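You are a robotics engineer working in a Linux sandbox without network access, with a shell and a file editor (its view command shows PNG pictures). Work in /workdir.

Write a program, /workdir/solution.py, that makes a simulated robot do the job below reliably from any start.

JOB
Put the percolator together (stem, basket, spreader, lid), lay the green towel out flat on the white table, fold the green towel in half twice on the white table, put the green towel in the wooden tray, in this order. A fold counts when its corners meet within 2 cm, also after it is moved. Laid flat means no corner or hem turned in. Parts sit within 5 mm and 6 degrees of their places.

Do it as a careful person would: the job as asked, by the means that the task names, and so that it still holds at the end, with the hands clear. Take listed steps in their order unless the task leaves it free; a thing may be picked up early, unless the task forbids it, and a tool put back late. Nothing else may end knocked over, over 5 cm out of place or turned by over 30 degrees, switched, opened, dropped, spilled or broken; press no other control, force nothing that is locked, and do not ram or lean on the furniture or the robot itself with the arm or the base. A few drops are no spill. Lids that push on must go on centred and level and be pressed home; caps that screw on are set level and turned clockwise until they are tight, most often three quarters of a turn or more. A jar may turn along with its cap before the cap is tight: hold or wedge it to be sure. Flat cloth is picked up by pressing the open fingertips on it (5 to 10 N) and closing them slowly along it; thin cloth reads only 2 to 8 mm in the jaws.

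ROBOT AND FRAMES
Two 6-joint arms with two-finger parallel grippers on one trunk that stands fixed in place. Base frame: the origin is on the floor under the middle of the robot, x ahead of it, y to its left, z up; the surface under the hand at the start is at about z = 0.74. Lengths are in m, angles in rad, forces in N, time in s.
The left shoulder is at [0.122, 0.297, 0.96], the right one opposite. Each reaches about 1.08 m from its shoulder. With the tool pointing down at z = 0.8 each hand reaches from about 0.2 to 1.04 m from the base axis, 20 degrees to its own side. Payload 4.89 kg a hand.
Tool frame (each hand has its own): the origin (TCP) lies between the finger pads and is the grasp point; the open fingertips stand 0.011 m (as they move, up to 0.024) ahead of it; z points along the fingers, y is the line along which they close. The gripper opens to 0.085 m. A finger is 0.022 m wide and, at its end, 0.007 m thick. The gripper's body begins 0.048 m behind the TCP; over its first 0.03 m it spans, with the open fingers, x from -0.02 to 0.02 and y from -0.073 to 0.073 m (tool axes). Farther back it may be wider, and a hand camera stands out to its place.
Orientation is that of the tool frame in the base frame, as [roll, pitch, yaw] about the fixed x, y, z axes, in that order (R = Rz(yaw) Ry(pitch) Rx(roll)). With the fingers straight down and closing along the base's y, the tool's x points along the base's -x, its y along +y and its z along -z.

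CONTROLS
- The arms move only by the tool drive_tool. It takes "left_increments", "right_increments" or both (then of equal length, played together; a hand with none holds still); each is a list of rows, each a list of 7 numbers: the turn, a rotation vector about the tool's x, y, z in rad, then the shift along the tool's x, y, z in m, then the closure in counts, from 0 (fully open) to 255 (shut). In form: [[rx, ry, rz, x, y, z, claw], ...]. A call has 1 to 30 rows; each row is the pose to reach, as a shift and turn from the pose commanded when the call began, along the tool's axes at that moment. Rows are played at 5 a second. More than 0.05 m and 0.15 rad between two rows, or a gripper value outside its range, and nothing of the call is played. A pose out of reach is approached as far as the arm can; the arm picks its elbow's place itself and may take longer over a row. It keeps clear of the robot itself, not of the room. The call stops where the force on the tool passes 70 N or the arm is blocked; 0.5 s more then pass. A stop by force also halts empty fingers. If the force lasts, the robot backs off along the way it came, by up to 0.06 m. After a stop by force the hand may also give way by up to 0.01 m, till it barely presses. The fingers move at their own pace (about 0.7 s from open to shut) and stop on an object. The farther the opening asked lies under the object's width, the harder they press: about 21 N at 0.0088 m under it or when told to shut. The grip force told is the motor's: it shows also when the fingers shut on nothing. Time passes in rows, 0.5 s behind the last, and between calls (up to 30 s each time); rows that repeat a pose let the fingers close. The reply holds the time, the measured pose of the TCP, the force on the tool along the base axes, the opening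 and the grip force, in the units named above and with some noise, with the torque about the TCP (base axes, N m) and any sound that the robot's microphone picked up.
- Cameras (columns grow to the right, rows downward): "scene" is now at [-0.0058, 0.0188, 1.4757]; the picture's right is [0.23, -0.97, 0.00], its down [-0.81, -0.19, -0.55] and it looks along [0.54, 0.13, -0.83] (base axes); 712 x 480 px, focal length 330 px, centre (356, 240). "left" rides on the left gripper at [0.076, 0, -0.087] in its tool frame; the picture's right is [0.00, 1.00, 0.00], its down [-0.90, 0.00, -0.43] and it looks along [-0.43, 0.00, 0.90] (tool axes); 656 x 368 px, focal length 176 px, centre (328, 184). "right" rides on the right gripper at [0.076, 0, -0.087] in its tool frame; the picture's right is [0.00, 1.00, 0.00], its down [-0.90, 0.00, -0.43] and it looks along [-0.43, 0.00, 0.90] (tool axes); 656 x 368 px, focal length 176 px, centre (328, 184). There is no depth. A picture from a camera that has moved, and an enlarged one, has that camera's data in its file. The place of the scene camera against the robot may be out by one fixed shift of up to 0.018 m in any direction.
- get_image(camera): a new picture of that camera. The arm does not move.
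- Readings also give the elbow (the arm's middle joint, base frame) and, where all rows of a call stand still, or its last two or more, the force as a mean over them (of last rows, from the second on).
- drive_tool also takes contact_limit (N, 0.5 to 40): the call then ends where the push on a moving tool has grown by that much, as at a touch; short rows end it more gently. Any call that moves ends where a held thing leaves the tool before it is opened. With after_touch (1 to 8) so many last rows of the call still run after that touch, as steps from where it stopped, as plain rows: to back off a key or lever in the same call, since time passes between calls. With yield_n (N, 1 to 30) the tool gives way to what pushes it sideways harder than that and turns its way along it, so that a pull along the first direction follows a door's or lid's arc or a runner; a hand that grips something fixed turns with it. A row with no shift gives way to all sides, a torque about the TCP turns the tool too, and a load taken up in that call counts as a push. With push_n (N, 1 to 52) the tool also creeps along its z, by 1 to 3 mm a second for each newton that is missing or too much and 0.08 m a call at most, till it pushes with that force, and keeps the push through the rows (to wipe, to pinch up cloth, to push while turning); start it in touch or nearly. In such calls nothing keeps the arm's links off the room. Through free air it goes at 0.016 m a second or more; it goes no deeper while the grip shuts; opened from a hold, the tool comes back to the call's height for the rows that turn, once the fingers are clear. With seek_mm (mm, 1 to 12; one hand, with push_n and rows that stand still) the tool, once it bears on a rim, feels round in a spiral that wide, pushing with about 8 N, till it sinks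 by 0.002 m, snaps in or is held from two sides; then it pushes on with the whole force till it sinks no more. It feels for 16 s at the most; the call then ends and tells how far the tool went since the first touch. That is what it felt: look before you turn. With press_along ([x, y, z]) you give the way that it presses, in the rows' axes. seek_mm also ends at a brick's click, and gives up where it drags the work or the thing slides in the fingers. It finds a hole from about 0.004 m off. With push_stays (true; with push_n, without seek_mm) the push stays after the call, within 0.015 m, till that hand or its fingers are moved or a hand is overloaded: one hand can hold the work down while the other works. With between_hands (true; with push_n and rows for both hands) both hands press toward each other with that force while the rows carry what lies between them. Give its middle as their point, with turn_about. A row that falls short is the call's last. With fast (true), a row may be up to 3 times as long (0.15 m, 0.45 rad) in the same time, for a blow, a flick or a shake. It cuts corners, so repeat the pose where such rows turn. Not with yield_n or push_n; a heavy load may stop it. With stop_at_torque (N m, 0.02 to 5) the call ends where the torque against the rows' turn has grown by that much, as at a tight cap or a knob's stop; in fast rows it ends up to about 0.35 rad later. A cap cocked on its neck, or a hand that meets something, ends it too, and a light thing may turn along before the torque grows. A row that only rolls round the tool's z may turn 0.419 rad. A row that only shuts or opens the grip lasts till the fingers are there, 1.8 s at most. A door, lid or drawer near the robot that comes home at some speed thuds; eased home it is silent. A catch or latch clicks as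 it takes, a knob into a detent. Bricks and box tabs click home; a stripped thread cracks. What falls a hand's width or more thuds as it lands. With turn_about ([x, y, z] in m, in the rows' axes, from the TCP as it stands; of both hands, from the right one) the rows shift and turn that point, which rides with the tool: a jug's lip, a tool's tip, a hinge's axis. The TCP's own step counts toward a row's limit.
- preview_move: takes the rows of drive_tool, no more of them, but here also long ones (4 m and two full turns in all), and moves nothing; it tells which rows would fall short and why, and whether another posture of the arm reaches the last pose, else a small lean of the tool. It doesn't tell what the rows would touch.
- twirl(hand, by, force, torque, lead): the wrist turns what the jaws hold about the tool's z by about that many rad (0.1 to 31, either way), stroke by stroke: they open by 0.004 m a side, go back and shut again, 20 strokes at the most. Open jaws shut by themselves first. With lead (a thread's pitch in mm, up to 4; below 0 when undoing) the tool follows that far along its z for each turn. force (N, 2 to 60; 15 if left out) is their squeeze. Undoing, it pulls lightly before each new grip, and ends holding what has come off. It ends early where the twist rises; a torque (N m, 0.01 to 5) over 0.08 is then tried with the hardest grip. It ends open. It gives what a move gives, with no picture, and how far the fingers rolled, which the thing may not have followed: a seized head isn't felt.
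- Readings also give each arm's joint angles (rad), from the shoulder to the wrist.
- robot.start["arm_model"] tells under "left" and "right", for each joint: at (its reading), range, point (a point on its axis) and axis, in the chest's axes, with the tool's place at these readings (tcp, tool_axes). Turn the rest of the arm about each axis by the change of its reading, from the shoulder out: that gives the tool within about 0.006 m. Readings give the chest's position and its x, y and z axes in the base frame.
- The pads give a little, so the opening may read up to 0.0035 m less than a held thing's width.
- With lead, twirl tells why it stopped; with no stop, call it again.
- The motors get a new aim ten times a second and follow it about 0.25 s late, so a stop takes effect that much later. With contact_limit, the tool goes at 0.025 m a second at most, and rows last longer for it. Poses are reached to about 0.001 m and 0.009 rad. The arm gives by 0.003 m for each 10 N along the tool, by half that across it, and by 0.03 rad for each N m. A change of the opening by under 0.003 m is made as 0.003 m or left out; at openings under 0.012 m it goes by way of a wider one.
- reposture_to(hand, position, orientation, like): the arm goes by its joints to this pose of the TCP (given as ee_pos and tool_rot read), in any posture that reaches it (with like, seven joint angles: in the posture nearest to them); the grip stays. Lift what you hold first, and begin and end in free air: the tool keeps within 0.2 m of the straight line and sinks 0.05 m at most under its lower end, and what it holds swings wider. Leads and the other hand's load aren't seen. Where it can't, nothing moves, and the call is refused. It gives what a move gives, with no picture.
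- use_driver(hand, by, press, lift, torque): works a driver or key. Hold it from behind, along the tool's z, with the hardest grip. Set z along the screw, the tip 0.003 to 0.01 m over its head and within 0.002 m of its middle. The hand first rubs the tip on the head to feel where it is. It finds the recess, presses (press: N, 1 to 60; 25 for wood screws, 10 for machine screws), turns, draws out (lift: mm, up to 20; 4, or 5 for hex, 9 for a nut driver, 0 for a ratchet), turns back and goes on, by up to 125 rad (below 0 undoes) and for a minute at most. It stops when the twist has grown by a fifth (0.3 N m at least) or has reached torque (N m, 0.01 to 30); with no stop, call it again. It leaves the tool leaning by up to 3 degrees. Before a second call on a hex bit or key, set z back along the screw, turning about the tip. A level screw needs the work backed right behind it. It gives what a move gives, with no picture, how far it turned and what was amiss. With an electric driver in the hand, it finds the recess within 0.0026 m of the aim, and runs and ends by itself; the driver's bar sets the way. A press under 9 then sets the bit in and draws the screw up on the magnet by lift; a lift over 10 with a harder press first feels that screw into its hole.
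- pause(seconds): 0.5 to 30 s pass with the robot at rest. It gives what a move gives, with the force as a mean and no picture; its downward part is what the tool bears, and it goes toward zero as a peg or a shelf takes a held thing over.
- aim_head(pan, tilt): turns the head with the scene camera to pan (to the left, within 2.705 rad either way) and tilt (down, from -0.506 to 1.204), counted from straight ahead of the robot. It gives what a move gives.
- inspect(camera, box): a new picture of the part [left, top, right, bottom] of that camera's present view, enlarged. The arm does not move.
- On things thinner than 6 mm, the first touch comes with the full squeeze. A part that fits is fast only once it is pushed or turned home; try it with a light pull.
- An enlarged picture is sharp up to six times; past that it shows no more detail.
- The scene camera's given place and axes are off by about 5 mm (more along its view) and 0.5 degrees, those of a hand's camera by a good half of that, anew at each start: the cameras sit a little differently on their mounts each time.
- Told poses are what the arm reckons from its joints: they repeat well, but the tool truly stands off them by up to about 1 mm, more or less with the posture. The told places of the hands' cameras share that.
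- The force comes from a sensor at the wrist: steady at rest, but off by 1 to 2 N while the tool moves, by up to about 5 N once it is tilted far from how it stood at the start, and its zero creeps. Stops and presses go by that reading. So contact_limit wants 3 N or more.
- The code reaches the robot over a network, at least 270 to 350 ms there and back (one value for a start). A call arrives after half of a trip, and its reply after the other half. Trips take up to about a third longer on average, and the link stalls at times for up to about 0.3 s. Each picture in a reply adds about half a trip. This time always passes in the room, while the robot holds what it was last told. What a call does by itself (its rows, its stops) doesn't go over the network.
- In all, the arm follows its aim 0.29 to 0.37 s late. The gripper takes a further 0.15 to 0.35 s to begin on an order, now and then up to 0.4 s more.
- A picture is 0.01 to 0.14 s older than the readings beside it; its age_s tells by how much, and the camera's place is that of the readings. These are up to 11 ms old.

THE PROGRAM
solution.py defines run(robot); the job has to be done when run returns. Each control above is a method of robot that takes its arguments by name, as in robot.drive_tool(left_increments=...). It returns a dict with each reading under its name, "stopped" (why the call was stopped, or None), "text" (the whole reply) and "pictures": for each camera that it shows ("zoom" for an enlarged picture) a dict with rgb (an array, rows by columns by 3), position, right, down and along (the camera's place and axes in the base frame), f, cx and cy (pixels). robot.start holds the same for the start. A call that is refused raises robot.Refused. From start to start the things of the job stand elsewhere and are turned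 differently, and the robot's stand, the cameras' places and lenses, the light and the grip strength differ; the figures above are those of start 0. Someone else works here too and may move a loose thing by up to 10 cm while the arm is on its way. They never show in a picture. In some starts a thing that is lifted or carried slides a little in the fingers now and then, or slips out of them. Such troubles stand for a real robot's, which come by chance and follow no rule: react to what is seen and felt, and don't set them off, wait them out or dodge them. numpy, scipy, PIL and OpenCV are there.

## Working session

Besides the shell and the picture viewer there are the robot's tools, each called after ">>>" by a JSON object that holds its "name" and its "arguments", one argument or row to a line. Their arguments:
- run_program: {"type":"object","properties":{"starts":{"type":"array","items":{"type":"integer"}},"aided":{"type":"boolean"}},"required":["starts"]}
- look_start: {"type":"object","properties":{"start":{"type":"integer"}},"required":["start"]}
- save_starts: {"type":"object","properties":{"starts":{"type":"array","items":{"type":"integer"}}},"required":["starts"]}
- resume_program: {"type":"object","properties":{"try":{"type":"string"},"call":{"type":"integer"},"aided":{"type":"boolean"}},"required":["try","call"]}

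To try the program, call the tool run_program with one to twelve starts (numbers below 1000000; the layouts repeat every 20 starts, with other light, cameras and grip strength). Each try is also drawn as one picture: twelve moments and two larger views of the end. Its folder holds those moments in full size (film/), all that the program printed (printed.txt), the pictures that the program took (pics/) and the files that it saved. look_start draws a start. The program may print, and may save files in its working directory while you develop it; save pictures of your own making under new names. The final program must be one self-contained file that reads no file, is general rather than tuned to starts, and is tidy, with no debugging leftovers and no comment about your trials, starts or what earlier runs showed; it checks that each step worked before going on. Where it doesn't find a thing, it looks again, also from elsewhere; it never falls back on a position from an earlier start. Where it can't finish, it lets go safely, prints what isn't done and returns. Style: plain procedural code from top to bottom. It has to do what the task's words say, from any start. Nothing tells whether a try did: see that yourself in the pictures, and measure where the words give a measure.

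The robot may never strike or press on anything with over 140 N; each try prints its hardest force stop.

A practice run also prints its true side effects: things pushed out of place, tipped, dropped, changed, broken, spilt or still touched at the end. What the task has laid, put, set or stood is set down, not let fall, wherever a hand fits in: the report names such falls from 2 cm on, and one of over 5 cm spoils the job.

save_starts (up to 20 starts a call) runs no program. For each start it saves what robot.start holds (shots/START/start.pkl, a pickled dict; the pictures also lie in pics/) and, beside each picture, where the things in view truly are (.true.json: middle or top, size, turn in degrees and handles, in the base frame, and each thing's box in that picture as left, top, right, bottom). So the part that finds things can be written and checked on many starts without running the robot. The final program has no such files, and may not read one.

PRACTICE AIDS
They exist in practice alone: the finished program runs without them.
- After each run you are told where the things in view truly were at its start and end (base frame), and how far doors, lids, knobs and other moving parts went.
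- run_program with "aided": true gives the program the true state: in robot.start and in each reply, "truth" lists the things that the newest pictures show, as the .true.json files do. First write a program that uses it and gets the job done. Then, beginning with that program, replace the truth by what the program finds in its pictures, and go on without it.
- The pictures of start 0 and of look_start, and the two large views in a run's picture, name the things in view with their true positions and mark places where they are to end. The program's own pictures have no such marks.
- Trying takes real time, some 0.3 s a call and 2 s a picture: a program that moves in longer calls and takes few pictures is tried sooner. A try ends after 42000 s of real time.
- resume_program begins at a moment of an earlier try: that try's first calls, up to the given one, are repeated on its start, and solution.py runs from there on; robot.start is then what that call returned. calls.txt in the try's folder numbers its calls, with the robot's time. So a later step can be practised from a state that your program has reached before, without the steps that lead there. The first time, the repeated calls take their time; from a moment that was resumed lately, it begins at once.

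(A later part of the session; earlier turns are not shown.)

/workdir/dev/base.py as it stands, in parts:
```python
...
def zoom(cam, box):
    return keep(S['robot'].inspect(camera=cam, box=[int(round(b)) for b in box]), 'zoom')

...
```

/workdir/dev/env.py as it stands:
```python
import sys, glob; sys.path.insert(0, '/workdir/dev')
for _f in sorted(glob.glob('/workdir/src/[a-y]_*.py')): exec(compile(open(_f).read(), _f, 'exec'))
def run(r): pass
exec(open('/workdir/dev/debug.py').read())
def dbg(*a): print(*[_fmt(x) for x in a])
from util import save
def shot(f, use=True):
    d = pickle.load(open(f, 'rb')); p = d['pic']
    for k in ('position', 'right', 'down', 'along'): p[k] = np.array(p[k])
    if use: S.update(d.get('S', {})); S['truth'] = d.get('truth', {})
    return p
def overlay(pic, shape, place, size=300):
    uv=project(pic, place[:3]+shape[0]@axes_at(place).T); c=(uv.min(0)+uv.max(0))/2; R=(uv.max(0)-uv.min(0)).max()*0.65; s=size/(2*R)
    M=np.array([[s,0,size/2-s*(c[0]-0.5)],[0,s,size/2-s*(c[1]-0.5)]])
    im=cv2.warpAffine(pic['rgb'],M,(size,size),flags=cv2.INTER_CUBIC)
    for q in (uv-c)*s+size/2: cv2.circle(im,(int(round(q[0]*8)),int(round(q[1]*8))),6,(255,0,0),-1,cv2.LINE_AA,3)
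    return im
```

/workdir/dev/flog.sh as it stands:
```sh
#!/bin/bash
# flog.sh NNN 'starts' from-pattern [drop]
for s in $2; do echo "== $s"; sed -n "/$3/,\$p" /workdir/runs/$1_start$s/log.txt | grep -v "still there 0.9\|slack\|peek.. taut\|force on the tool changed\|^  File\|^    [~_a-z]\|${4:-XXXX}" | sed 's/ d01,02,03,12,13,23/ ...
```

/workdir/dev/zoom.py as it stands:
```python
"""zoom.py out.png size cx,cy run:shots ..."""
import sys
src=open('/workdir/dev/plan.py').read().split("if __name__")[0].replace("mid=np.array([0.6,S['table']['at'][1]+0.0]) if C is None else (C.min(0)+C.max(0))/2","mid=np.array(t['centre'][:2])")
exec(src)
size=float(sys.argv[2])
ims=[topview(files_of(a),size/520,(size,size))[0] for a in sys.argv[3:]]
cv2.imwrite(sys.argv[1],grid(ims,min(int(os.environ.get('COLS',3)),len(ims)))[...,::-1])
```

```bash
cd /workdir && W=175 dev/flog.sh 080 '63 65' 'DONE lid' 'smoothed\|hanging\|corners #'
```

```text
== 63
116 237 DONE lid
119 244 LOOK 0 #39 spread 0.281
119 244 sheet c2:150 z 1 b0.54 h0.98 s98 | c3:96 z 1 b0.95 h0.98 s91 | c0:71 z 1 b0.97 h0.98 s91 | c1:213 z 1 b0.95 h0.98 s101 | 0.310 0.806
119 244 truth [[618,431,741],[553,334,741],[721,244,741],[687,423,741]] open 0.310 top 0.806 (116 213 69 190 160 182)
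119 244 by hem 0 0 0
125 263 pinched (left 0.0025 23)
126 264 pinched (left 0.0025 23)
126 264 lay 0.887 end [0.55 0.36] way 2.094 margin 0.033
132 284 peek02 laid [[641,222,741],[842,-8,742],[717,162,741],[547,373,741]] open 0.480 top 0.786 (305 96 177 211 481 270)
134 290 truth [[641,222,741],[841,-7,742],[717,162,741],[547,373,741]] open 0.480 top 0.786 (304 96 177 209 480 270)
139 308 pinched (right 0.0080 24)
140 309 pinched (right 0.0080 25)
143 316 taut 0.503 (1.700 -1.700 -0.300) (-1.200 1.100 -0.400) 0.0025 0.0080
144 316 lay 0.248 end [0.675 0.26 ] way 2.618 margin 0.026
148 330 peek06 laid [[899,270,750],[558,26,746],[790,70,741],[804,490,741]] open 0.550 top 0.770 (419 227 239 236 525 420)
153 339 truth [[896,272,750],[559,26,746],[786,65,741],[769,482,742]] open 0.550 top 0.769 (417 234 245 230 502 417)
158 357 pinched (left 0.0047 3)
159 359 pinched (left 0.0025 25)
162 366 taut 0.232 (-0.100 -0.500 -0.200) (0.500 0.100 -0.300) 0.0025 0.0080
163 366 lay 0.170 end [0.45 0.2 ] way 3.142 margin 0.024
168 384 peek10 laid [[846,47,748],[463,67,751],[454,328,746],[848,335,741]] open 0.880 top 0.769 (383 482 288 261 469 394)
174 393 LOOK 1 #43 spread 0.852
174 393 sheet c3:13 z 1 b0.08 h0.25 s33 | c2:40 z 5 b0.95 h0.95 s43 | c1:30 z27 b0.97 h0.86 s47 | c0: 5 z 8 b0.31 h0.23 s30 | 0.900 0.771
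174 393 slide -0.100 [ 0.6385 0.1887 -3.1861] (0.627 0.207 -3.142) (0.467 0.207 -3.142) (0.627 0.207 -3.142) hands [ 0.7643 0.2751 0.7653 -0.0223] [ 0.5725 0.0997 0.7653 -0.02
183 415 LOOK 2 #45 spread 0.950
183 415 sheet c1: 2 z 1 b0.06 h0.06 s 9 | c0: 1 z 9 b0.07 h0.08 s19 | c3: 3 z 1 b0.21 h0.14 s 7 | c2: 0 z 1 b0.01 h0.04 s 6 | 0.990 0.749
195 446 LOOK 3 #47 spread 0.954
195 446 sheet c1: 2 z 1 b0.02 h0.07 s 9 | c0: 1 z 9 b0.08 h0.08 s15 | c3: 2 z 1 b0.14 h0.09 s 6 | c2: 1 z 1 b0.01 h0.05 s 6 | 0.990 0.749
195 446 FLAT [[824,69,749],[373,56,741],[370,350,741],[823,359,741]] open 0.990 top 0.749 (451 533 290 294 542 453)
195 446 FOLD -0.083 0.010 [0.5979 0.2079]
202 469 pinched (left 0.0020 25) (right 0.0025 6)
203 471 pinched (left 0.0020 25) (right 0.0025 7)
205 475 peek13 lifted [[617,70,767],[592,59,769],[590,354,770],[601,356,771]] open 0.050 top 0.997 (27 285 286 295 297 11)
205 475 lay 0.124 end [0.65 0.04] way 4.712 margin 0.025
209 488 peek15 laid [[793,255,747],[797,253,741],[501,247,741],[501,251,742]] open 0.490 top 0.764 (7 292 292 296 296 4)
216 503 pack #51 [294. 294. 224. 224.] fill 0.979
216 503 truth [[792,255,748],[797,254,741],[501,247,741],[501,251,742]] open 0.510 top 0.753 (8 291 291 296 296 4)
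216 503 TURN OVER 0.037 [0.6495 0.1405] 0.009
221 518 touched -0.002 (1.100 1.800 -0.300)
222 521 pinched (right 0.0020 25)
224 529 pinched (left 0.0025 25) (right 0.0020 25)
225 529 peek16 shut [[793,255,748],[797,253,741],[519,255,752],[508,255,761]] open 0.500 top 0.769 (8 274 285 278 289 14)
227 537 peek17 down [[791,255,748],[795,254,741],[770,258,761],[776,257,773]] open 0.260 top 0.773 (8 24 29 32 37 13)
234 552 pack #56 [227. 224. 143. 148.] fill 0.972
234 552 truth [[792,255,745],[795,253,741],[782,257,748],[795,255,749]] open 0.260 top 0.759 (5 10 5 15 8 13)
237 562 tray 0.935 [0.003 0. ] 0.035
247 584 pack #59 [227. 226. 146. 149.] fill 0.944
247 584 truth [[706,173,745],[708,175,741],[699,164,748],[707,175,749]] open 0.260 top 0.758 (4 11 4 15 8 13)
247 584 CARRY -2.014 -2.007 0.059
251 596 touched -0.002 (1.900 2.500 0.300)
252 598 pinched (right 0.0027 25)
253 598 peek18 shut [[707,177,745],[709,179,741],[700,167,748],[708,180,749]] open 0.260 top 0.758 (4 12 5 16 8 15)
255 604 peek19 in [[577,-104,750],[586,-95,747],[564,-120,751],[576,-104,753]] open 0.270 top 0.773 (13 20 3 33 14 20)
260 613 tray 0.683 [0. 0.] 0.000
260 613 pack #63 [223. 227. 149. 159.] fill 0.957
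260 613 truth [[577,-104,750],[586,-94,747],[564,-120,751],[576,-104,753]] open 0.270 top 0.767 (13 20 3 34 15 20)
261 617 END ()
261 617 real time 1723
== 65
142 265 DONE lid
145 272 LOOK 0 #48 spread 0.284
145 272 sheet c2:175 z 1 b0.95 h0.98 s97 | c3:84 z 1 b0.53 h0.98 s102 | c0:52 z 1 b0.95 h0.98 s91 | c1:237 z 1 b0.97 h0.98 s91 | 0.310 0.806
145 272 truth [[568,331,741],[503,234,741],[671,144,741],[637,323,741]] open 0.310 top 0.806 (116 213 69 190 160 182)
145 272 by hem 0 0 0
151 291 pinched (left 0.0024 38)
152 292 pinched (left 0.0024 38)
152 292 lay 0.115 end [0.85 0.3 ] way 0.785 margin 0.030
158 310 peek02 laid [[730,185,753],[510,-37,741],[651,102,741],[865,310,742]] open 0.580 top 0.790 (312 115 184 197 496 298)
160 316 truth [[730,185,753],[510,-37,741],[651,102,741],[865,310,742]] open 0.580 top 0.790 (312 115 184 197 496 298)
165 332 pinched (right 0.0028 6)
166 333 pinched (right 0.0028 6)
169 340 taut 0.505 (-0.900 -1.900 -0.500) (2.000 0.900 0.100) 0.0024 0.0028
170 340 lay 0.246 end [0.6 0.24] way 2.094 margin 0.031
174 352 peek06 laid [[791,138,746],[371,108,741],[613,14,743],[833,373,741]] open 0.560 top 0.768 (421 216 238 259 532 421)
179 361 truth [[787,138,746],[371,108,741],[606,12,743],[808,376,741]] open 0.570 top 0.764 (417 220 238 253 512 416)
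184 376 pinched (left 0.0024 38)
185 378 pinched (left 0.0024 38)
186 380 stopped: short right hand out of reach, approached as far as the arm can: row 6 (row 6: joint 6 at its end (1 is at the shoulder); short by 0.012 m and 0.122 r 0.214 0
188 383 taut 0.243 (-1.400 -0.200 -0.700) (3.200 -0.300 0.900) 0.0024 0.0028
189 383 lay 0.115 end [0.4 0.08] way 3.142 margin 0.025
195 401 peek10 laid [[773,-97,745],[405,-56,743],[405,206,743],[799,191,741]] open 0.850 top 0.768 (370 476 289 262 465 394)
201 410 LOOK 1 #52 spread 0.831
201 410 sheet c3:22 z 1 b0.95 h0.90 s31 | c2:37 z 3 b0.10 h0.30 s25 | c1:42 z 3 b0.69 h0.50 s42 | c0:19 z 5 b0.97 h0.93 s49 | 0.880 0.757
201 410 slide -0.100 [ 0.5852 0.0526 -3.2788] (0.577 0.088 -3.142) (0.417 0.088 -3.142) (0.577 0.088 -3.142) hands [ 0.7186 0.127 0.7653 -0.0686] [ 0.5113 -0.03 0.7653 -0.0686
210 432 LOOK 2 #54 spread 0.917
210 432 sheet c1: 5 z 1 b0.45 h0.21 s15 | c0: 1 z 5 b0.03 h0.06 s14 | c3: 3 z 1 b0.08 h0.06 s11 | c2: 4 z-3 b0.11 h0.29 s12 | 0.990 0.749
222 468 LOOK 3 #56 spread 0.919
222 468 sheet c1: 5 z 1 b0.39 h0.19 s15 | c0: 1 z 5 b0.03 h0.06 s11 | c3: 2 z 1 b0.04 h0.03 s 9 | c2: 5 z-3 b0.11 h0.29 s12 | 0.990 0.747
222 468 FLAT [[757,-52,745],[310,-66,741],[305,226,737],[759,240,741]] open 0.990 top 0.747 (447 530 292 292 543 454)
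222 468 FOLD -0.083 0.015 [0.5328 0.0879]
229 486 pinched (left 0.0021 38) (right 0.0021 38)
230 487 pinched (left 0.0021 38) (right 0.0021 38)
232 490 peek13 lifted [[555,-51,770],[525,-59,771],[529,233,770],[544,236,771]] open 0.050 top 0.997 (31 285 287 292 295 15)
232 490 lay 0.053 end [ 0.7 -0.08] way -1.309 margin 0.036
236 502 peek15 laid [[513,82,741],[505,87,741],[789,163,741],[797,157,743]] open 0.490 top 0.764 (9 287 293 293 300 10)
243 516 pack #60 [301. 294. 225. 222.] fill 0.970
243 516 truth [[512,82,741],[504,86,741],[787,165,741],[795,160,743]] open 0.510 top 0.756 (8 287 293 293 300 9)
243 516 TURN OVER 0.039 [0.678 0.0177] 0.267
245 522 still there 0.872 0.911
247 528 touched -0.003 (-1.000 0.500 2.900)
248 530 pinched (right 0.0024 38)
250 538 pinched (left 0.0021 31) (right 0.0021 37)
251 538 peek16 shut [[512,86,741],[510,90,763],[787,164,741],[795,159,743]] open 0.500 top 0.771 (22 285 292 287 293 9)
253 545 peek17 down [[672,33,757],[770,166,777],[784,165,741],[793,160,743]] open 0.260 top 0.783 (166 173 175 38 41 10)
260 560 pack #65 [225. 228. 149. 147.] fill 0.936
260 560 truth [[667,36,757],[794,166,744],[787,163,741],[795,158,742]] open 0.260 top 0.778 (182 175 177 8 8 9)
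263 569 tray 0.956 [0.003 0. ] -0.035
273 592 pack #68 [225. 225. 145. 154.] fill 0.941
273 592 truth [[525,-110,758],[445,39,744],[446,32,741],[452,39,742]] open 0.260 top 0.766 (169 163 166 7 7 9)
273 592 CARRY -1.445 -1.449 0.112
277 603 touched -0.002 (-0.900 0.100 2.600)
278 605 pinched (right 0.0021 38)
279 605 peek18 shut [[524,-101,758],[441,41,744],[443,35,741],[448,42,742]] open 0.250 top 0.766 (165 159 162 7 7 8)
281 611 peek19 in [[481,-295,755],[477,-267,749],[479,-271,746],[485,-258,748]] open 0.270 top 0.776 (28 25 37 5 12 14)
286 619 tray 0.706 [0. 0.] 0.000
286 619 pack #72 [226. 230. 144. 158.] fill 0.961
286 619 truth [[481,-295,755],[477,-267,749],[479,-270,746],[485,-258,748]] open 0.270 top 0.770 (28 26 37 4 12 13)
287 623 END ()
287 623 real time 1603
```

```bash
cd /workdir && for s in 60 61 66; do echo == $s; grep -A1 "LOOK" runs/080_start$s/log.txt | grep -v '^--' | sed 's/^ *//; s/  */ /g' | paste - - | sed 's/\t[0-9]* [0-9]* sheet//; s/ spread//' | cut -c1-190; done
```

```text
== 60
119 242 LOOK 0 #39 0.282 c2:150 z 1 b0.54 h0.98 s98 | c3:95 z 1 b0.95 h0.98 s91 | c0:70 z 1 b0.97 h0.98 s91 | c1:212 z 1 b0.95 h0.98 s101 | 0.310 0.806
173 393 LOOK 1 #43 0.783 c3: 6 z 6 b0.07 h0.31 s72 | c2: 5 z 1 b0.83 h0.57 s20 | c1: 7 z 1 b0.64 h0.98 s69 | c0:53 z 1 b0.95 h0.98 s84 | 0.830 0.768
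183 419 LOOK 2 #45 0.771 c1:58 z 1 b0.97 h0.98 s61 | c0: 6 z 2 b0.62 h0.36 s28 | c3:11 z 1 b0.10 h0.15 s46 | c2: 2 z 1 b0.87 h0.98 s63 | 0.820 0.771
203 469 LOOK 3 #49 0.897 c1: 3 z 1 b0.05 h0.07 s13 | c0: 1 z 2 b0.05 h0.84 s17 | c3: 3 z 1 b0.05 h0.23 s20 | c2: 0 z 1 b0.01 h0.02 s10 | 0.960 0.764
213 495 LOOK 4 #51 0.905 c1: 3 z 1 b0.01 h0.06 s 6 | c0: 2 z 2 b0.04 h0.07 s12 | c3: 5 z 1 b0.10 h0.44 s41 | c2: 0 z 1 b0.01 h0.02 s 9 | 0.960 0.757
234 553 LOOK 5 #53 0.908 c1: 4 z 1 b0.03 h0.07 s 6 | c0: 2 z 2 b0.06 h0.09 s11 | c3: 4 z 1 b0.13 h0.08 s39 | c2: 0 z 1 b0.00 h0.01 s 9 | 0.960 0.757
251 601 LOOK 6 #55 0.747 c1:98 z 1 b0.97 h0.98 s64 | c0:41 z 4 b0.95 h0.89 s46 | c3: 8 z 1 b0.02 h0.27 s52 | c2:44 z 1 b0.95 h0.98 s83 | 0.800 0.767
271 656 LOOK 7 #59 0.751 c3: 8 z 4 b0.03 h0.06 s37 | c2:14 z 1 b0.87 h0.98 s64 | c1:186 z 1 b0.97 h0.98 s60 | c0: 4 z 1 b0.55 h0.27 s15 | 0.790 0.763
287 700 LOOK 8 #61 0.765 c3: 3 z 4 b0.04 h0.03 s 8 | c2: 0 z 5 b0.01 h0.98 s76 | c1:194 z 1 b0.95 h0.98 s56 | c0: 0 z 1 b0.03 h0.05 s 8 | 0.810 0.762
306 748 LOOK 9 #65 0.883 c3: 5 z 1 b0.21 h0.13 s17 | c2: 5 z 7 b0.81 h0.61 s20 | c1: 4 z 1 b0.69 h0.62 s21 | c0:14 z 4 b0.39 h0.32 s28 | 0.930 0.767
330 813 LOOK 10 #67 0.689 c3:77 z 5 b0.54 h0.98 s57 | c2: 1 z 7 b0.85 h0.98 s54 | c1:39 z 1 b0.97 h0.98 s61 | c0: 6 z 6 b0.50 h0.98 s71 | 0.740 0.770
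349 858 LOOK 11 #71 0.895 c1: 6 z 1 b0.03 h0.13 s13 | c0: 1 z 9 b0.05 h0.06 s17 | c3: 1 z 7 b0.03 h0.32 s37 | c2:26 z 1 b0.08 h0.33 s29 | 0.940 0.766
372 919 LOOK 12 #73 0.532 c0:111 z 5 b0.95 h0.98 s91 | c3:152 z 5 b0.97 h0.98 s40 | c2: 5 z 3 b0.85 h0.98 s72 | c1:106 z 1 b0.54 h0.98 s101 | 0.570 0.785
426 1053 LOOK 13 #77 0.895 c2: 1 z 1 b0.00 h0.05 s 6 | c3: 2 z 1 b0.38 h0.17 s39 | c0: 2 z 1 b0.12 h0.11 s19 | c1: 4 z 1 b0.49 h0.23 s13 | 0.950 0.754
436 1081 LOOK 14 #79 0.907 c2: 2 z 2 b0.00 h0.05 s17 | c3: 5 z 1 b0.66 h0.30 s13 | c0: 2 z 1 b0.13 h0.10 s16 | c1: 3 z 1 b0.23 h0.11 s13 | 0.960 0.751
452 1128 LOOK 15 #81 0.906 c2: 1 z 1 b0.00 h0.06 s18 | c3: 4 z 1 b0.70 h0.32 s14 | c0: 2 z 1 b0.12 h0.12 s16 | c1: 3 z 1 b0.26 h0.12 s13 | 0.960 0.751
468 1173 LOOK 16 #83 0.858 c0:28 z 1 b0.06 h0.29 s37 | c1: 2 z 1 b0.04 h0.02 s 9 | c2: 1 z 1 b0.01 h0.95 s36 | c3:27 z 1 b0.95 h0.98 s54 | 0.910 0.758
487 1219 LOOK 17 #87 0.870 c2:49 z 1 b0.54 h0.97 s58 | c3: 6 z 1 b0.39 h0.17 s21 | c0: 1 z 1 b0.05 h0.14 s12 | c1:16 z 1 b0.82 h0.97 s54 | 0.920 0.767
== 61
123 241 LOOK 0 #41 0.287 c2:199 z 1 b0.54 h0.98 s98 | c0:93 z 1 b0.95 h0.98 s90 | c1:129 z 1 b0.97 h0.98 s91 | c2:150 z 1 b0.95 h0.98 s102 | 0.310 0.806
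177 382 LOOK 1 #45 0.766 c3: 9 z 6 b0.54 h0.97 s72 | c2: 7 z 1 b0.83 h0.57 s18 | c1: 6 z 4 b0.58 h0.52 s50 | c0:20 z 4 b0.80 h0.97 s52 | 0.820 0.761
187 407 LOOK 2 #47 0.796 c1:11 z 5 b0.90 h0.75 s59 | c0: 7 z 5 b0.61 h0.33 s25 | c3:15 z 1 b0.06 h0.11 s54 | c2: 6 z 1 b0.83 h0.67 s24 | 0.840 0.758
206 456 LOOK 3 #51 0.925 c1: 6 z 3 b0.06 h0.20 s13 | c0: 2 z 4 b0.02 h0.05 s15 | c3: 2 z 1 b0.14 h0.21 s11 | c2: 7 z 2 b0.20 h0.17 s16 | 0.990 0.752
228 517 LOOK 4 #53 0.852 c1: 2 z 3 b0.03 h0.07 s 6 | c0: 1 z 3 b0.01 h0.90 s35 | c3:27 z 1 b0.95 h0.89 s44 | c2: 3 z 1 b0.01 h0.06 s 9 | 0.910 0.761
247 563 LOOK 5 #57 0.898 c3: 3 z 1 b0.08 h0.06 s10 | c2: 3 z 1 b0.00 h0.04 s 8 | c1: 3 z 4 b0.03 h0.35 s22 | c0:42 z 1 b0.97 h0.95 s35 | 0.950 0.761
269 622 LOOK 6 #59 0.768 c1:29 z 3 b0.75 h0.93 s62 | c0:18 z 1 b0.97 h0.94 s51 | c3:25 z 1 b0.95 h0.96 s87 | c2:38 z 1 b0.54 h0.97 s75 | 0.820 0.760
288 670 LOOK 7 #63 0.926 c1: 6 z 3 b0.05 h0.21 s16 | c0: 2 z 1 b0.05 h0.07 s17 | c3: 2 z 1 b0.05 h0.25 s14 | c2: 8 z 1 b0.19 h0.19 s17 | 0.990 0.752
309 724 LOOK 8 #65 0.902 c3: 4 z 1 b0.03 h0.33 s33 | c2: 4 z 1 b0.01 h0.05 s 9 | c1: 2 z 4 b0.04 h0.06 s 5 | c0: 1 z 1 b0.05 h0.07 s13 | 0.960 0.762
329 775 LOOK 9 #67 0.902 c3: 4 z 1 b0.07 h0.49 s32 | c2: 3 z 1 b0.01 h0.04 s 9 | c1: 2 z 4 b0.03 h0.06 s 5 | c0: 0 z 1 b0.05 h0.06 s13 | 0.960 0.762
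345 816 LOOK 10 #69 0.919 c1: 3 z 4 b0.10 h0.06 s18 | c0: 3 z 1 b0.04 h0.06 s26 | c3: 4 z 1 b0.02 h0.02 s11 | c2: 2 z 1 b0.01 h0.04 s 6 | 0.970 0.754
365 866 LOOK 11 #71 0.923 c1: 3 z 4 b0.05 h0.05 s16 | c0: 2 z 1 b0.04 h0.06 s19 | c3: 3 z 1 b0.04 h0.03 s 9 | c2: 2 z 1 b0.00 h0.03 s 6 | 0.970 0.750
451 1084 LOOK 0 #90 0.345 c0:120 z 5 b0.54 h0.98 s98 | c3:143 z 1 b0.95 h0.98 s72 | c2:53 z 3 b0.97 h0.98 s71 | c0:121 z 5 b0.95 h0.98 s102 | 0.380 0.780
506 1228 LOOK 1 #94 0.815 c1:28 z 1 b0.95 h0.81 s39 | c0:36 z16 b0.97 h0.92 s55 | c3:49 z 4 b0.95 h0.80 s40 | c2: 1 z 1 b0.01 h0.40 s28 | 0.880 0.762
516 1253 LOOK 2 #96 0.927 c1:34 z 1 b0.95 h0.88 s27 | c0: 2 z 5 b0.07 h0.11 s14 | c3: 4 z 1 b0.12 h0.07 s 5 | c2: 1 z 1 b0.01 h0.50 s32 | 0.980 0.756
534 1306 LOOK 3 #98 0.931 c1:40 z 1 b0.94 h0.91 s31 | c0: 4 z 5 b0.09 h0.14 s14 | c3: 3 z 1 b0.12 h0.07 s 3 | c2: 1 z 1 b0.01 h0.54 s33 | 0.990 0.752
550 1347 LOOK 4 #100 0.909 c3: 2 z 1 b0.10 h0.06 s12 | c2: 3 z 1 b0.02 h0.56 s39 | c1:37 z 1 b0.95 h0.93 s38 | c0: 1 z 4 b0.12 h0.20 s11 | 0.950 0.753
571 1401 LOOK 5 #102 0.933 c3: 2 z 1 b0.12 h0.08 s 6 | c2: 3 z 1 b0.01 h0.51 s28 | c1:40 z 1 b0.91 h0.89 s37 | c0: 1 z 4 b0.13 h0.21 s11 | 0.990 0.752
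581 1426 LOOK 6 #104 0.914 c3: 2 z 1 b0.13 h0.08 s10 | c2: 3 z 1 b0.00 h0.54 s37 | c1:39 z 1 b0.95 h0.92 s37 | c0: 1 z 4 b0.14 h0.21 s12 | 0.960 0.754
602 1479 LOOK 7 #106 0.932 c3: 2 z 1 b0.11 h0.07 s 6 | c2: 4 z 1 b0.01 h0.53 s28 | c1:40 z 1 b0.93 h0.91 s37 | c0: 2 z 4 b0.13 h0.20 s11 | 0.990 0.752
620 1523 LOOK 8 #110 0.832 c3:24 z 2 b0.49 h0.51 s16 | c2: 3 z 1 b0.77 h0.97 s60 | c1:23 z 1 b0.53 h0.97 s46 | c0: 3 z 3 b0.09 h0.31 s43 | 0.880 0.766
643 1588 LOOK 9 #112 0.903 c1:34 z 1 b0.95 h0.89 s39 | c0: 4 z 2 b0.16 h0.28 s26 | c3: 1 z 1 b0.01 h0.03 s 7 | c2: 2 z 6 b0.00 h0.51 s27 | 0.960 0.757
665 1646 LOOK 10 #114 0.931 c1:40 z 1 b0.94 h0.91 s37 | c0: 3 z 4 b0.09 h0.15 s12 | c3: 1 z 1 b0.03 h0.03 s 8 | c2: 2 z 6 b0.01 h0.55 s30 | 0.980 0.752
688 1710 LOOK 11 #116 0.808 c3:47 z 1 b0.95 h0.97 s51 | c2: 2 z 6 b0.00 h0.50 s28 | c1:33 z 1 b0.95 h0.88 s35 | c0: 2 z 3 b0.11 h0.98 s68 | 0.860 0.768
706 1748 LOOK 12 #120 0.836 c3:25 z 2 b0.41 h0.49 s11 | c2: 8 z 1 b0.25 h0.97 s52 | c1:22 z 1 b0.53 h0.97 s47 | c0: 3 z 4 b0.06 h0.30 s41 | 0.900 0.756
729 1813 LOOK 13 #122 0.887 c1:35 z 1 b0.95 h0.90 s33 | c0: 4 z 3 b0.08 h0.82 s50 | c3:30 z 1 b0.95 h0.87 s24 | c2: 3 z 7 b0.00 h0.53 s28 | 0.950 0.763
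751 1873 LOOK 14 #124 0.930 c1:29 z 1 b0.95 h0.81 s23 | c0: 3 z 4 b0.10 h0.83 s25 | c3:31 z 1 b0.95 h0.87 s21 | c2: 2 z 4 b0.01 h0.41 s25 | 0.990 0.754
767 1918 LOOK 15 #126 0.917 c1:35 z 1 b0.95 h0.90 s28 | c0: 3 z 4 b0.08 h0.14 s20 | c3: 2 z 1 b0.03 h0.03 s13 | c2: 1 z 4 b0.00 h0.52 s34 | 0.970 0.757
790 1985 LOOK 16 #128 0.935 c1:38 z 1 b0.94 h0.90 s31 | c0: 3 z 4 b0.08 h0.12 s14 | c3: 2 z 1 b0.04 h0.03 s 4 | c2: 1 z 4 b0.00 h0.51 s33 | 0.980 0.752
806 2026 LOOK 17 #130 0.883 c3: 1 z 1 b0.03 h0.03 s10 | c2: 4 z 3 b0.00 h0.54 s34 | c1:36 z 1 b0.94 h0.91 s37 | c0: 1 z 3 b0.10 h0.26 s44 | 0.940 0.762
== 66
123 257 LOOK 0 #41 0.280 c2:198 z 1 b0.54 h0.98 s98 | c0:85 z 1 b0.95 h0.98 s90 | c1:123 z 1 b0.97 h0.98 s91 | c2:151 z 1 b0.95 h0.98 s102 | 0.310 0.806
177 396 LOOK 1 #45 0.837 c1: 7 z 1 b0.61 h0.54 s41 | c0:35 z 3 b0.02 h0.42 s35 | c3:31 z11 b0.12 h0.46 s41 | c2: 5 z 1 b0.85 h0.56 s20 | 0.880 0.756
186 419 LOOK 2 #47 0.944 c1: 3 z 1 b0.00 h0.05 s10 | c0: 2 z 1 b0.05 h0.10 s16 | c3: 2 z 1 b0.28 h0.16 s25 | c2: 1 z 1 b0.01 h0.02 s11 | 0.970 0.752
197 450 LOOK 3 #49 0.943 c1: 3 z 1 b0.04 h0.06 s 9 | c0: 2 z 1 b0.05 h0.08 s16 | c3: 2 z 1 b0.22 h0.13 s 9 | c2: 2 z 1 b0.00 h0.02 s 9 | 1.000 0.747
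307 702 LOOK 0 #84 0.234 c0:347 z 8 b0.54 h0.98 s98 | c2:221 z 3 b0.95 h0.98 s91 | c2:75 z 3 b0.97 h0.98 s91 | c0:284 z 8 b0.95 h0.98 s102 | 0.260 0.757
361 846 LOOK 1 #88 0.778 c0:20 z 1 b0.97 h0.95 s45 | c1:27 z 1 b0.95 h0.89 s49 | c2: 6 z 1 b0.01 h0.42 s23 | c3:36 z 3 b0.24 h0.83 s65 | 0.830 0.766
371 872 LOOK 2 #90 0.928 c0: 2 z 1 b0.10 h0.09 s12 | c1: 3 z 1 b0.03 h0.04 s 5 | c2: 1 z 4 b0.00 h0.03 s 9 | c3: 3 z 1 b0.11 h0.07 s16 | 0.980 0.749
382 901 LOOK 3 #92 0.928 c0: 0 z 1 b0.05 h0.05 s13 | c1: 3 z 1 b0.02 h0.03 s 4 | c2: 2 z 4 b0.00 h0.05 s 5 | c3: 2 z 1 b0.11 h0.08 s13 | 0.980 0.749
410 973 LOOK 0 #99 0.503 c0:60 z 6 b0.97 h0.98 s88 | c2:17 z 3 b0.95 h0.98 s97 | c2:188 z 3 b0.45 h0.97 s95 | c0:162 z 6 b0.95 h0.98 s90 | 0.540 0.763
430 1018 LOOK 1 #101 0.500 c2:198 z 3 b0.95 h0.97 s90 | c0:164 z 6 b0.19 h0.98 s94 | c1:21 z 1 b0.95 h0.98 s89 | c2:58 z 3 b0.97 h0.98 s91 | 0.540 0.763
444 1065 LOOK 2 #103 0.098 c0:213 z 1 b0.54 h0.98 s98 | c0:196 z 1 b0.95 h0.98 s91 | c3:151 z 6 b0.97 h0.98 s91 | c1:203 z12 b0.95 h0.98 s102 | 0.120 0.827
485 1178 LOOK 3 #107 0.511 c2:42 z 1 b0.97 h0.98 s76 | c0:16 z 9 b0.95 h0.94 s70 | c3:14 z 3 b0.39 h0.98 s70 | c1:138 z 1 b0.95 h0.98 s91 | 0.550 0.779
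539 1326 LOOK 4 #111 0.827 c1:20 z19 b0.03 h0.15 s30 | c0:10 z10 b0.64 h0.35 s40 | c3:23 z 6 b0.00 h0.02 s-1 | c2:23 z 8 b0.23 h0.33 s46 | 0.870 0.759
549 1352 LOOK 5 #113 0.901 c1:17 z19 b0.87 h0.52 s29 | c0: 3 z10 b0.03 h0.13 s20 | c3: 2 z 1 b0.11 h0.05 s 3 | c2: 3 z 1 b0.00 h0.22 s16 | 0.950 0.759
565 1392 LOOK 6 #115 0.934 c1: 7 z17 b0.07 h0.06 s11 | c0: 3 z 9 b0.03 h0.09 s12 | c3: 3 z 1 b0.10 h0.05 s 4 | c2: 2 z 1 b0.00 h0.04 s 6 | 0.990 0.757
593 1463 LOOK 0 #122 0.486 c0:58 z 9 b0.95 h0.98 s91 | c3:17 z 3 b0.97 h0.98 s88 | c2:185 z 5 b0.91 h0.98 s100 | c1:208 z 1 b0.54 h0.98 s101 | 0.520 0.758
655 1624 LOOK 1 #126 0.711 c0: 8 z 1 b0.82 h0.58 s54 | c1:41 z 1 b0.97 h0.98 s78 | c2:88 z 1 b0.95 h0.98 s72 | c3:12 z 1 b0.08 h0.31 s27 | 0.750 0.766
665 1651 LOOK 2 #128 0.910 c0: 3 z 1 b0.20 h0.13 s36 | c1: 6 z 1 b0.81 h0.41 s22 | c2: 2 z 8 b0.00 h0.05 s 6 | c3: 2 z 1 b0.03 h0.07 s19 | 0.960 0.759
677 1685 LOOK 3 #130 0.921 c0: 2 z 1 b0.12 h0.10 s20 | c1: 5 z 1 b0.79 h0.40 s23 | c2: 3 z 8 b0.01 h0.05 s11 | c3: 4 z 1 b0.09 h0.08 s11 | 0.970 0.758
693 1727 LOOK 4 #132 0.928 c0: 1 z 1 b0.09 h0.08 s 7 | c1: 4 z 1 b0.77 h0.37 s23 | c2: 1 z 7 b0.01 h0.03 s15 | c3: 2 z 1 b0.03 h0.07 s12 | 0.970 0.756
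709 1771 LOOK 5 #134 0.945 c0: 2 z 1 b0.08 h0.08 s 9 | c1: 4 z 1 b0.81 h0.41 s16 | c2: 1 z 8 b0.01 h0.03 s 3 | c3: 3 z 1 b0.01 h0.05 s14 | 0.990 0.755
718 1792 LOOK 6 #136 0.936 c0: 2 z 1 b0.07 h0.07 s 7 | c1: 1 z 1 b0.72 h0.35 s16 | c2: 1 z 6 b0.01 h0.05 s 9 | c3: 4 z 1 b0.04 h0.04 s10 | 0.990 0.755
732 1830 LOOK 7 #138 0.947 c0: 1 z 1 b0.09 h0.09 s 9 | c1: 4 z 1 b0.80 h0.40 s16 | c2: 1 z 7 b0.00 h0.03 s 4 | c3: 2 z 1 b0.00 h0.05 s14 | 0.990 0.754
751 1878 LOOK 8 #142 0.915 c2: 1 z12 b0.00 h0.04 s 5 | c3: 1 z 2 b0.09 h0.10 s24 | c0: 8 z 1 b0.15 h0.13 s24 | c1: 0 z 1 b0.20 h0.09 s14 | 0.960 0.756
773 1941 LOOK 9 #144 0.863 c2: 2 z 9 b0.01 h0.04 s 5 | c3: 2 z 2 b0.04 h0.11 s26 | c0: 1 z 1 b0.13 h0.15 s52 | c1: 6 z 1 b0.72 h0.32 s17 | 0.910 0.765
789 1975 LOOK 10 #148 0.686 c0:38 z 1 b0.95 h0.98 s88 | c1:35 z 1 b0.53 h0.97 s82 | c2: 9 z 7 b0.53 h0.47 s26 | c3: 8 z 2 b0.83 h0.98 s60 | 0.730 0.761
807 2024 LOOK 11 #152 0.849 c0: 2 z 1 b0.06 h0.93 s35 | c1:24 z 1 b0.67 h0.40 s44 | c2: 1 z 9 b0.00 h0.03 s 4 | c3: 3 z 3 b0.05 h0.11 s12 | 0.890 0.768
818 2060 LOOK 12 #154 0.871 c0: 0 z 1 b0.06 h0.32 s13 | c1:28 z 1 b0.86 h0.54 s44 | c2: 3 z 8 b0.02 h0.28 s23 | c3:20 z 3 b0.95 h0.93 s42 | 0.920 0.763
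823 2071 LOOK 13 #156 0.872 c0: 0 z 1 b0.06 h0.26 s12 | c1:29 z 1 b0.85 h0.50 s44 | c2: 3 z 8 b0.00 h0.27 s25 | c3:22 z 3 b0.95 h0.92 s41 | 0.920 0.763
828 2082 LOOK 14 #158 0.872 c0: 0 z 1 b0.07 h0.26 s12 | c1:28 z 1 b0.83 h0.48 s44 | c2: 3 z 8 b0.00 h0.27 s23 | c3:20 z 3 b0.95 h0.93 s42 | 0.920 0.763
833 2093 LOOK 15 #160 0.872 c0: 1 z 1 b0.07 h0.27 s14 | c1:28 z 1 b0.86 h0.51 s43 | c2: 3 z 8 b0.00 h0.25 s26 | c3:23 z 3 b0.95 h0.92 s40 | 0.920 0.763
838 2105 LOOK 16 #162 0.871 c0: 0 z 1 b0.05 h0.28 s13 | c1:28 z 1 b0.86 h0.50 s44 | c2: 3 z 8 b0.00 h0.26 s25 | c3:22 z 3 b0.95 h0.92 s41 | 0.920 0.763
843 2116 LOOK 17 #164 0.872 c0: 1 z 1 b0.07 h0.26 s13 | c1:28 z 1 b0.85 h0.49 s44 | c2: 3 z 8 b0.00 h0.27 s24 | c3:20 z 3 b0.95 h0.93 s42 | 0.920 0.763
```

```bash
cd /workdir && cat dev/plan.py | head -50; COLS=4 python3 dev/zoom.py tmp/a.png 0.62 080_61:45+51+53+57+59+63+65+71 080_60:43+51+53+55
```

```text
"""plan.py out.png scale  run:shotA+shotB ...   top views from shots"""
exec(open('/workdir/dev/env.py').read())
import sys, os
def topview(files, cell=float(os.environ.get('CELL',0.0011)), size=(0.54,0.54)):
    pics=[shot(f) for f in files]
    t=S['truth'].get('green towel'); C=np.array(t['own_corners'])[:,:2] if t else None
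    mid=np.array([0.6,S['table']['at'][1]+0.0]) if C is None else (C.min(0)+C.max(0))/2
    out=0; sl=np.inf
    for p in pics:
        rgb,seen,xy=plan_view(p,mid,size,cell,TABLE+0.002)
        s=np.where(seen,np.linalg.norm(xy-p['position'][:2],axis=2),np.inf)
        out=np.where((s<sl)[...,None],rgb,out); sl=np.minimum(s,sl)
    im=np.ascontiguousarray(np.clip(out,0,255).astype(np.uint8)[::-1,::-1])
    f=lambda q:(int(round((xy[-1,-1,1]-q[1])/cell)),int(round((xy[-1,-1,0]-q[0])/cell)))
    if C is not None:
        for i,c in enumerate(C):
            cv2.circle(im,f(c),3,(255,0,0),1); cv2.putText(im,str(i),tuple(np.add(f(c),(5,-5)).tolist()),0,0.45,(255,0,0),1)
    cv2.putText(im,'/'.join(files[0].split('/')[-2:]),(3,12),0,0.4,(0,0,160),1)
    return im,f,pics
def files_of(a):
    r,s=a.split(':'); d=glob.glob('/workdir/runs/%s*'%r.replace('_','_start'))[0] if '_' not in r else '/workdir/runs/'+r.replace('_','_start')
    return ['%s/shot%03d.pkl'%(d,int(k)) for k in s.split('+')]
def grid(ims,cols):
    while len(ims)%cols: ims.append(0*ims[0])
    return np.vstack([np.hstack(ims[i:i+cols]) for i in range(0,len(ims),cols)])
if __name__=='__main__':
    ims=[topview(files_of(a))[0] for a in sys.argv[2:]]
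    cv2.imwrite(sys.argv[1],grid(ims,min(int(os.environ.get('COLS',3)),len(ims)))[...,::-1])
```

View /workdir/tmp/a.png

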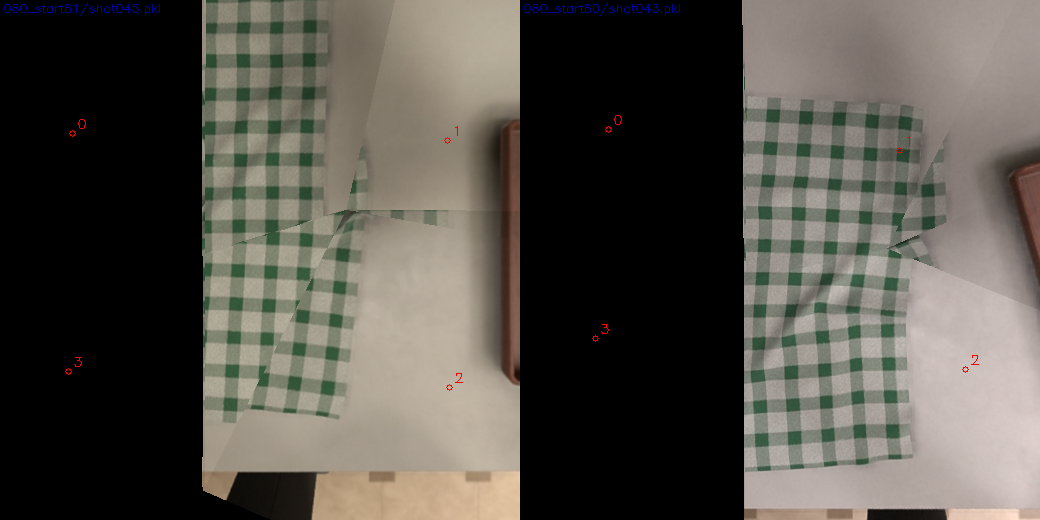

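```bash
cd /workdir && cat > dev/looks.sh <<'EOF'
#!/bin/bash
# looks.sh size px run_start:n,n,n ...
size=$1; px=$2; shift; shift; args=""
for a in "$@"; do r=${a%%:*}; for n in $(echo ${a##*:} | tr , ' '); do args="$args $r:$((n-1))+$n"; done; done
PX=$px python3 /workdir/dev/zoom.py /workdir/tmp/a.png $size $args
EOF
chmod +x dev/looks.sh; sed -i "s#size/520#size/int(os.environ.get('PX',520))#" dev/zoom.py; COLS=4 dev/looks.sh 0.62 400 080_61:45,51,53,57,59,63,65,71 080_60:43,51,53,55
```

```text
(no output)
```

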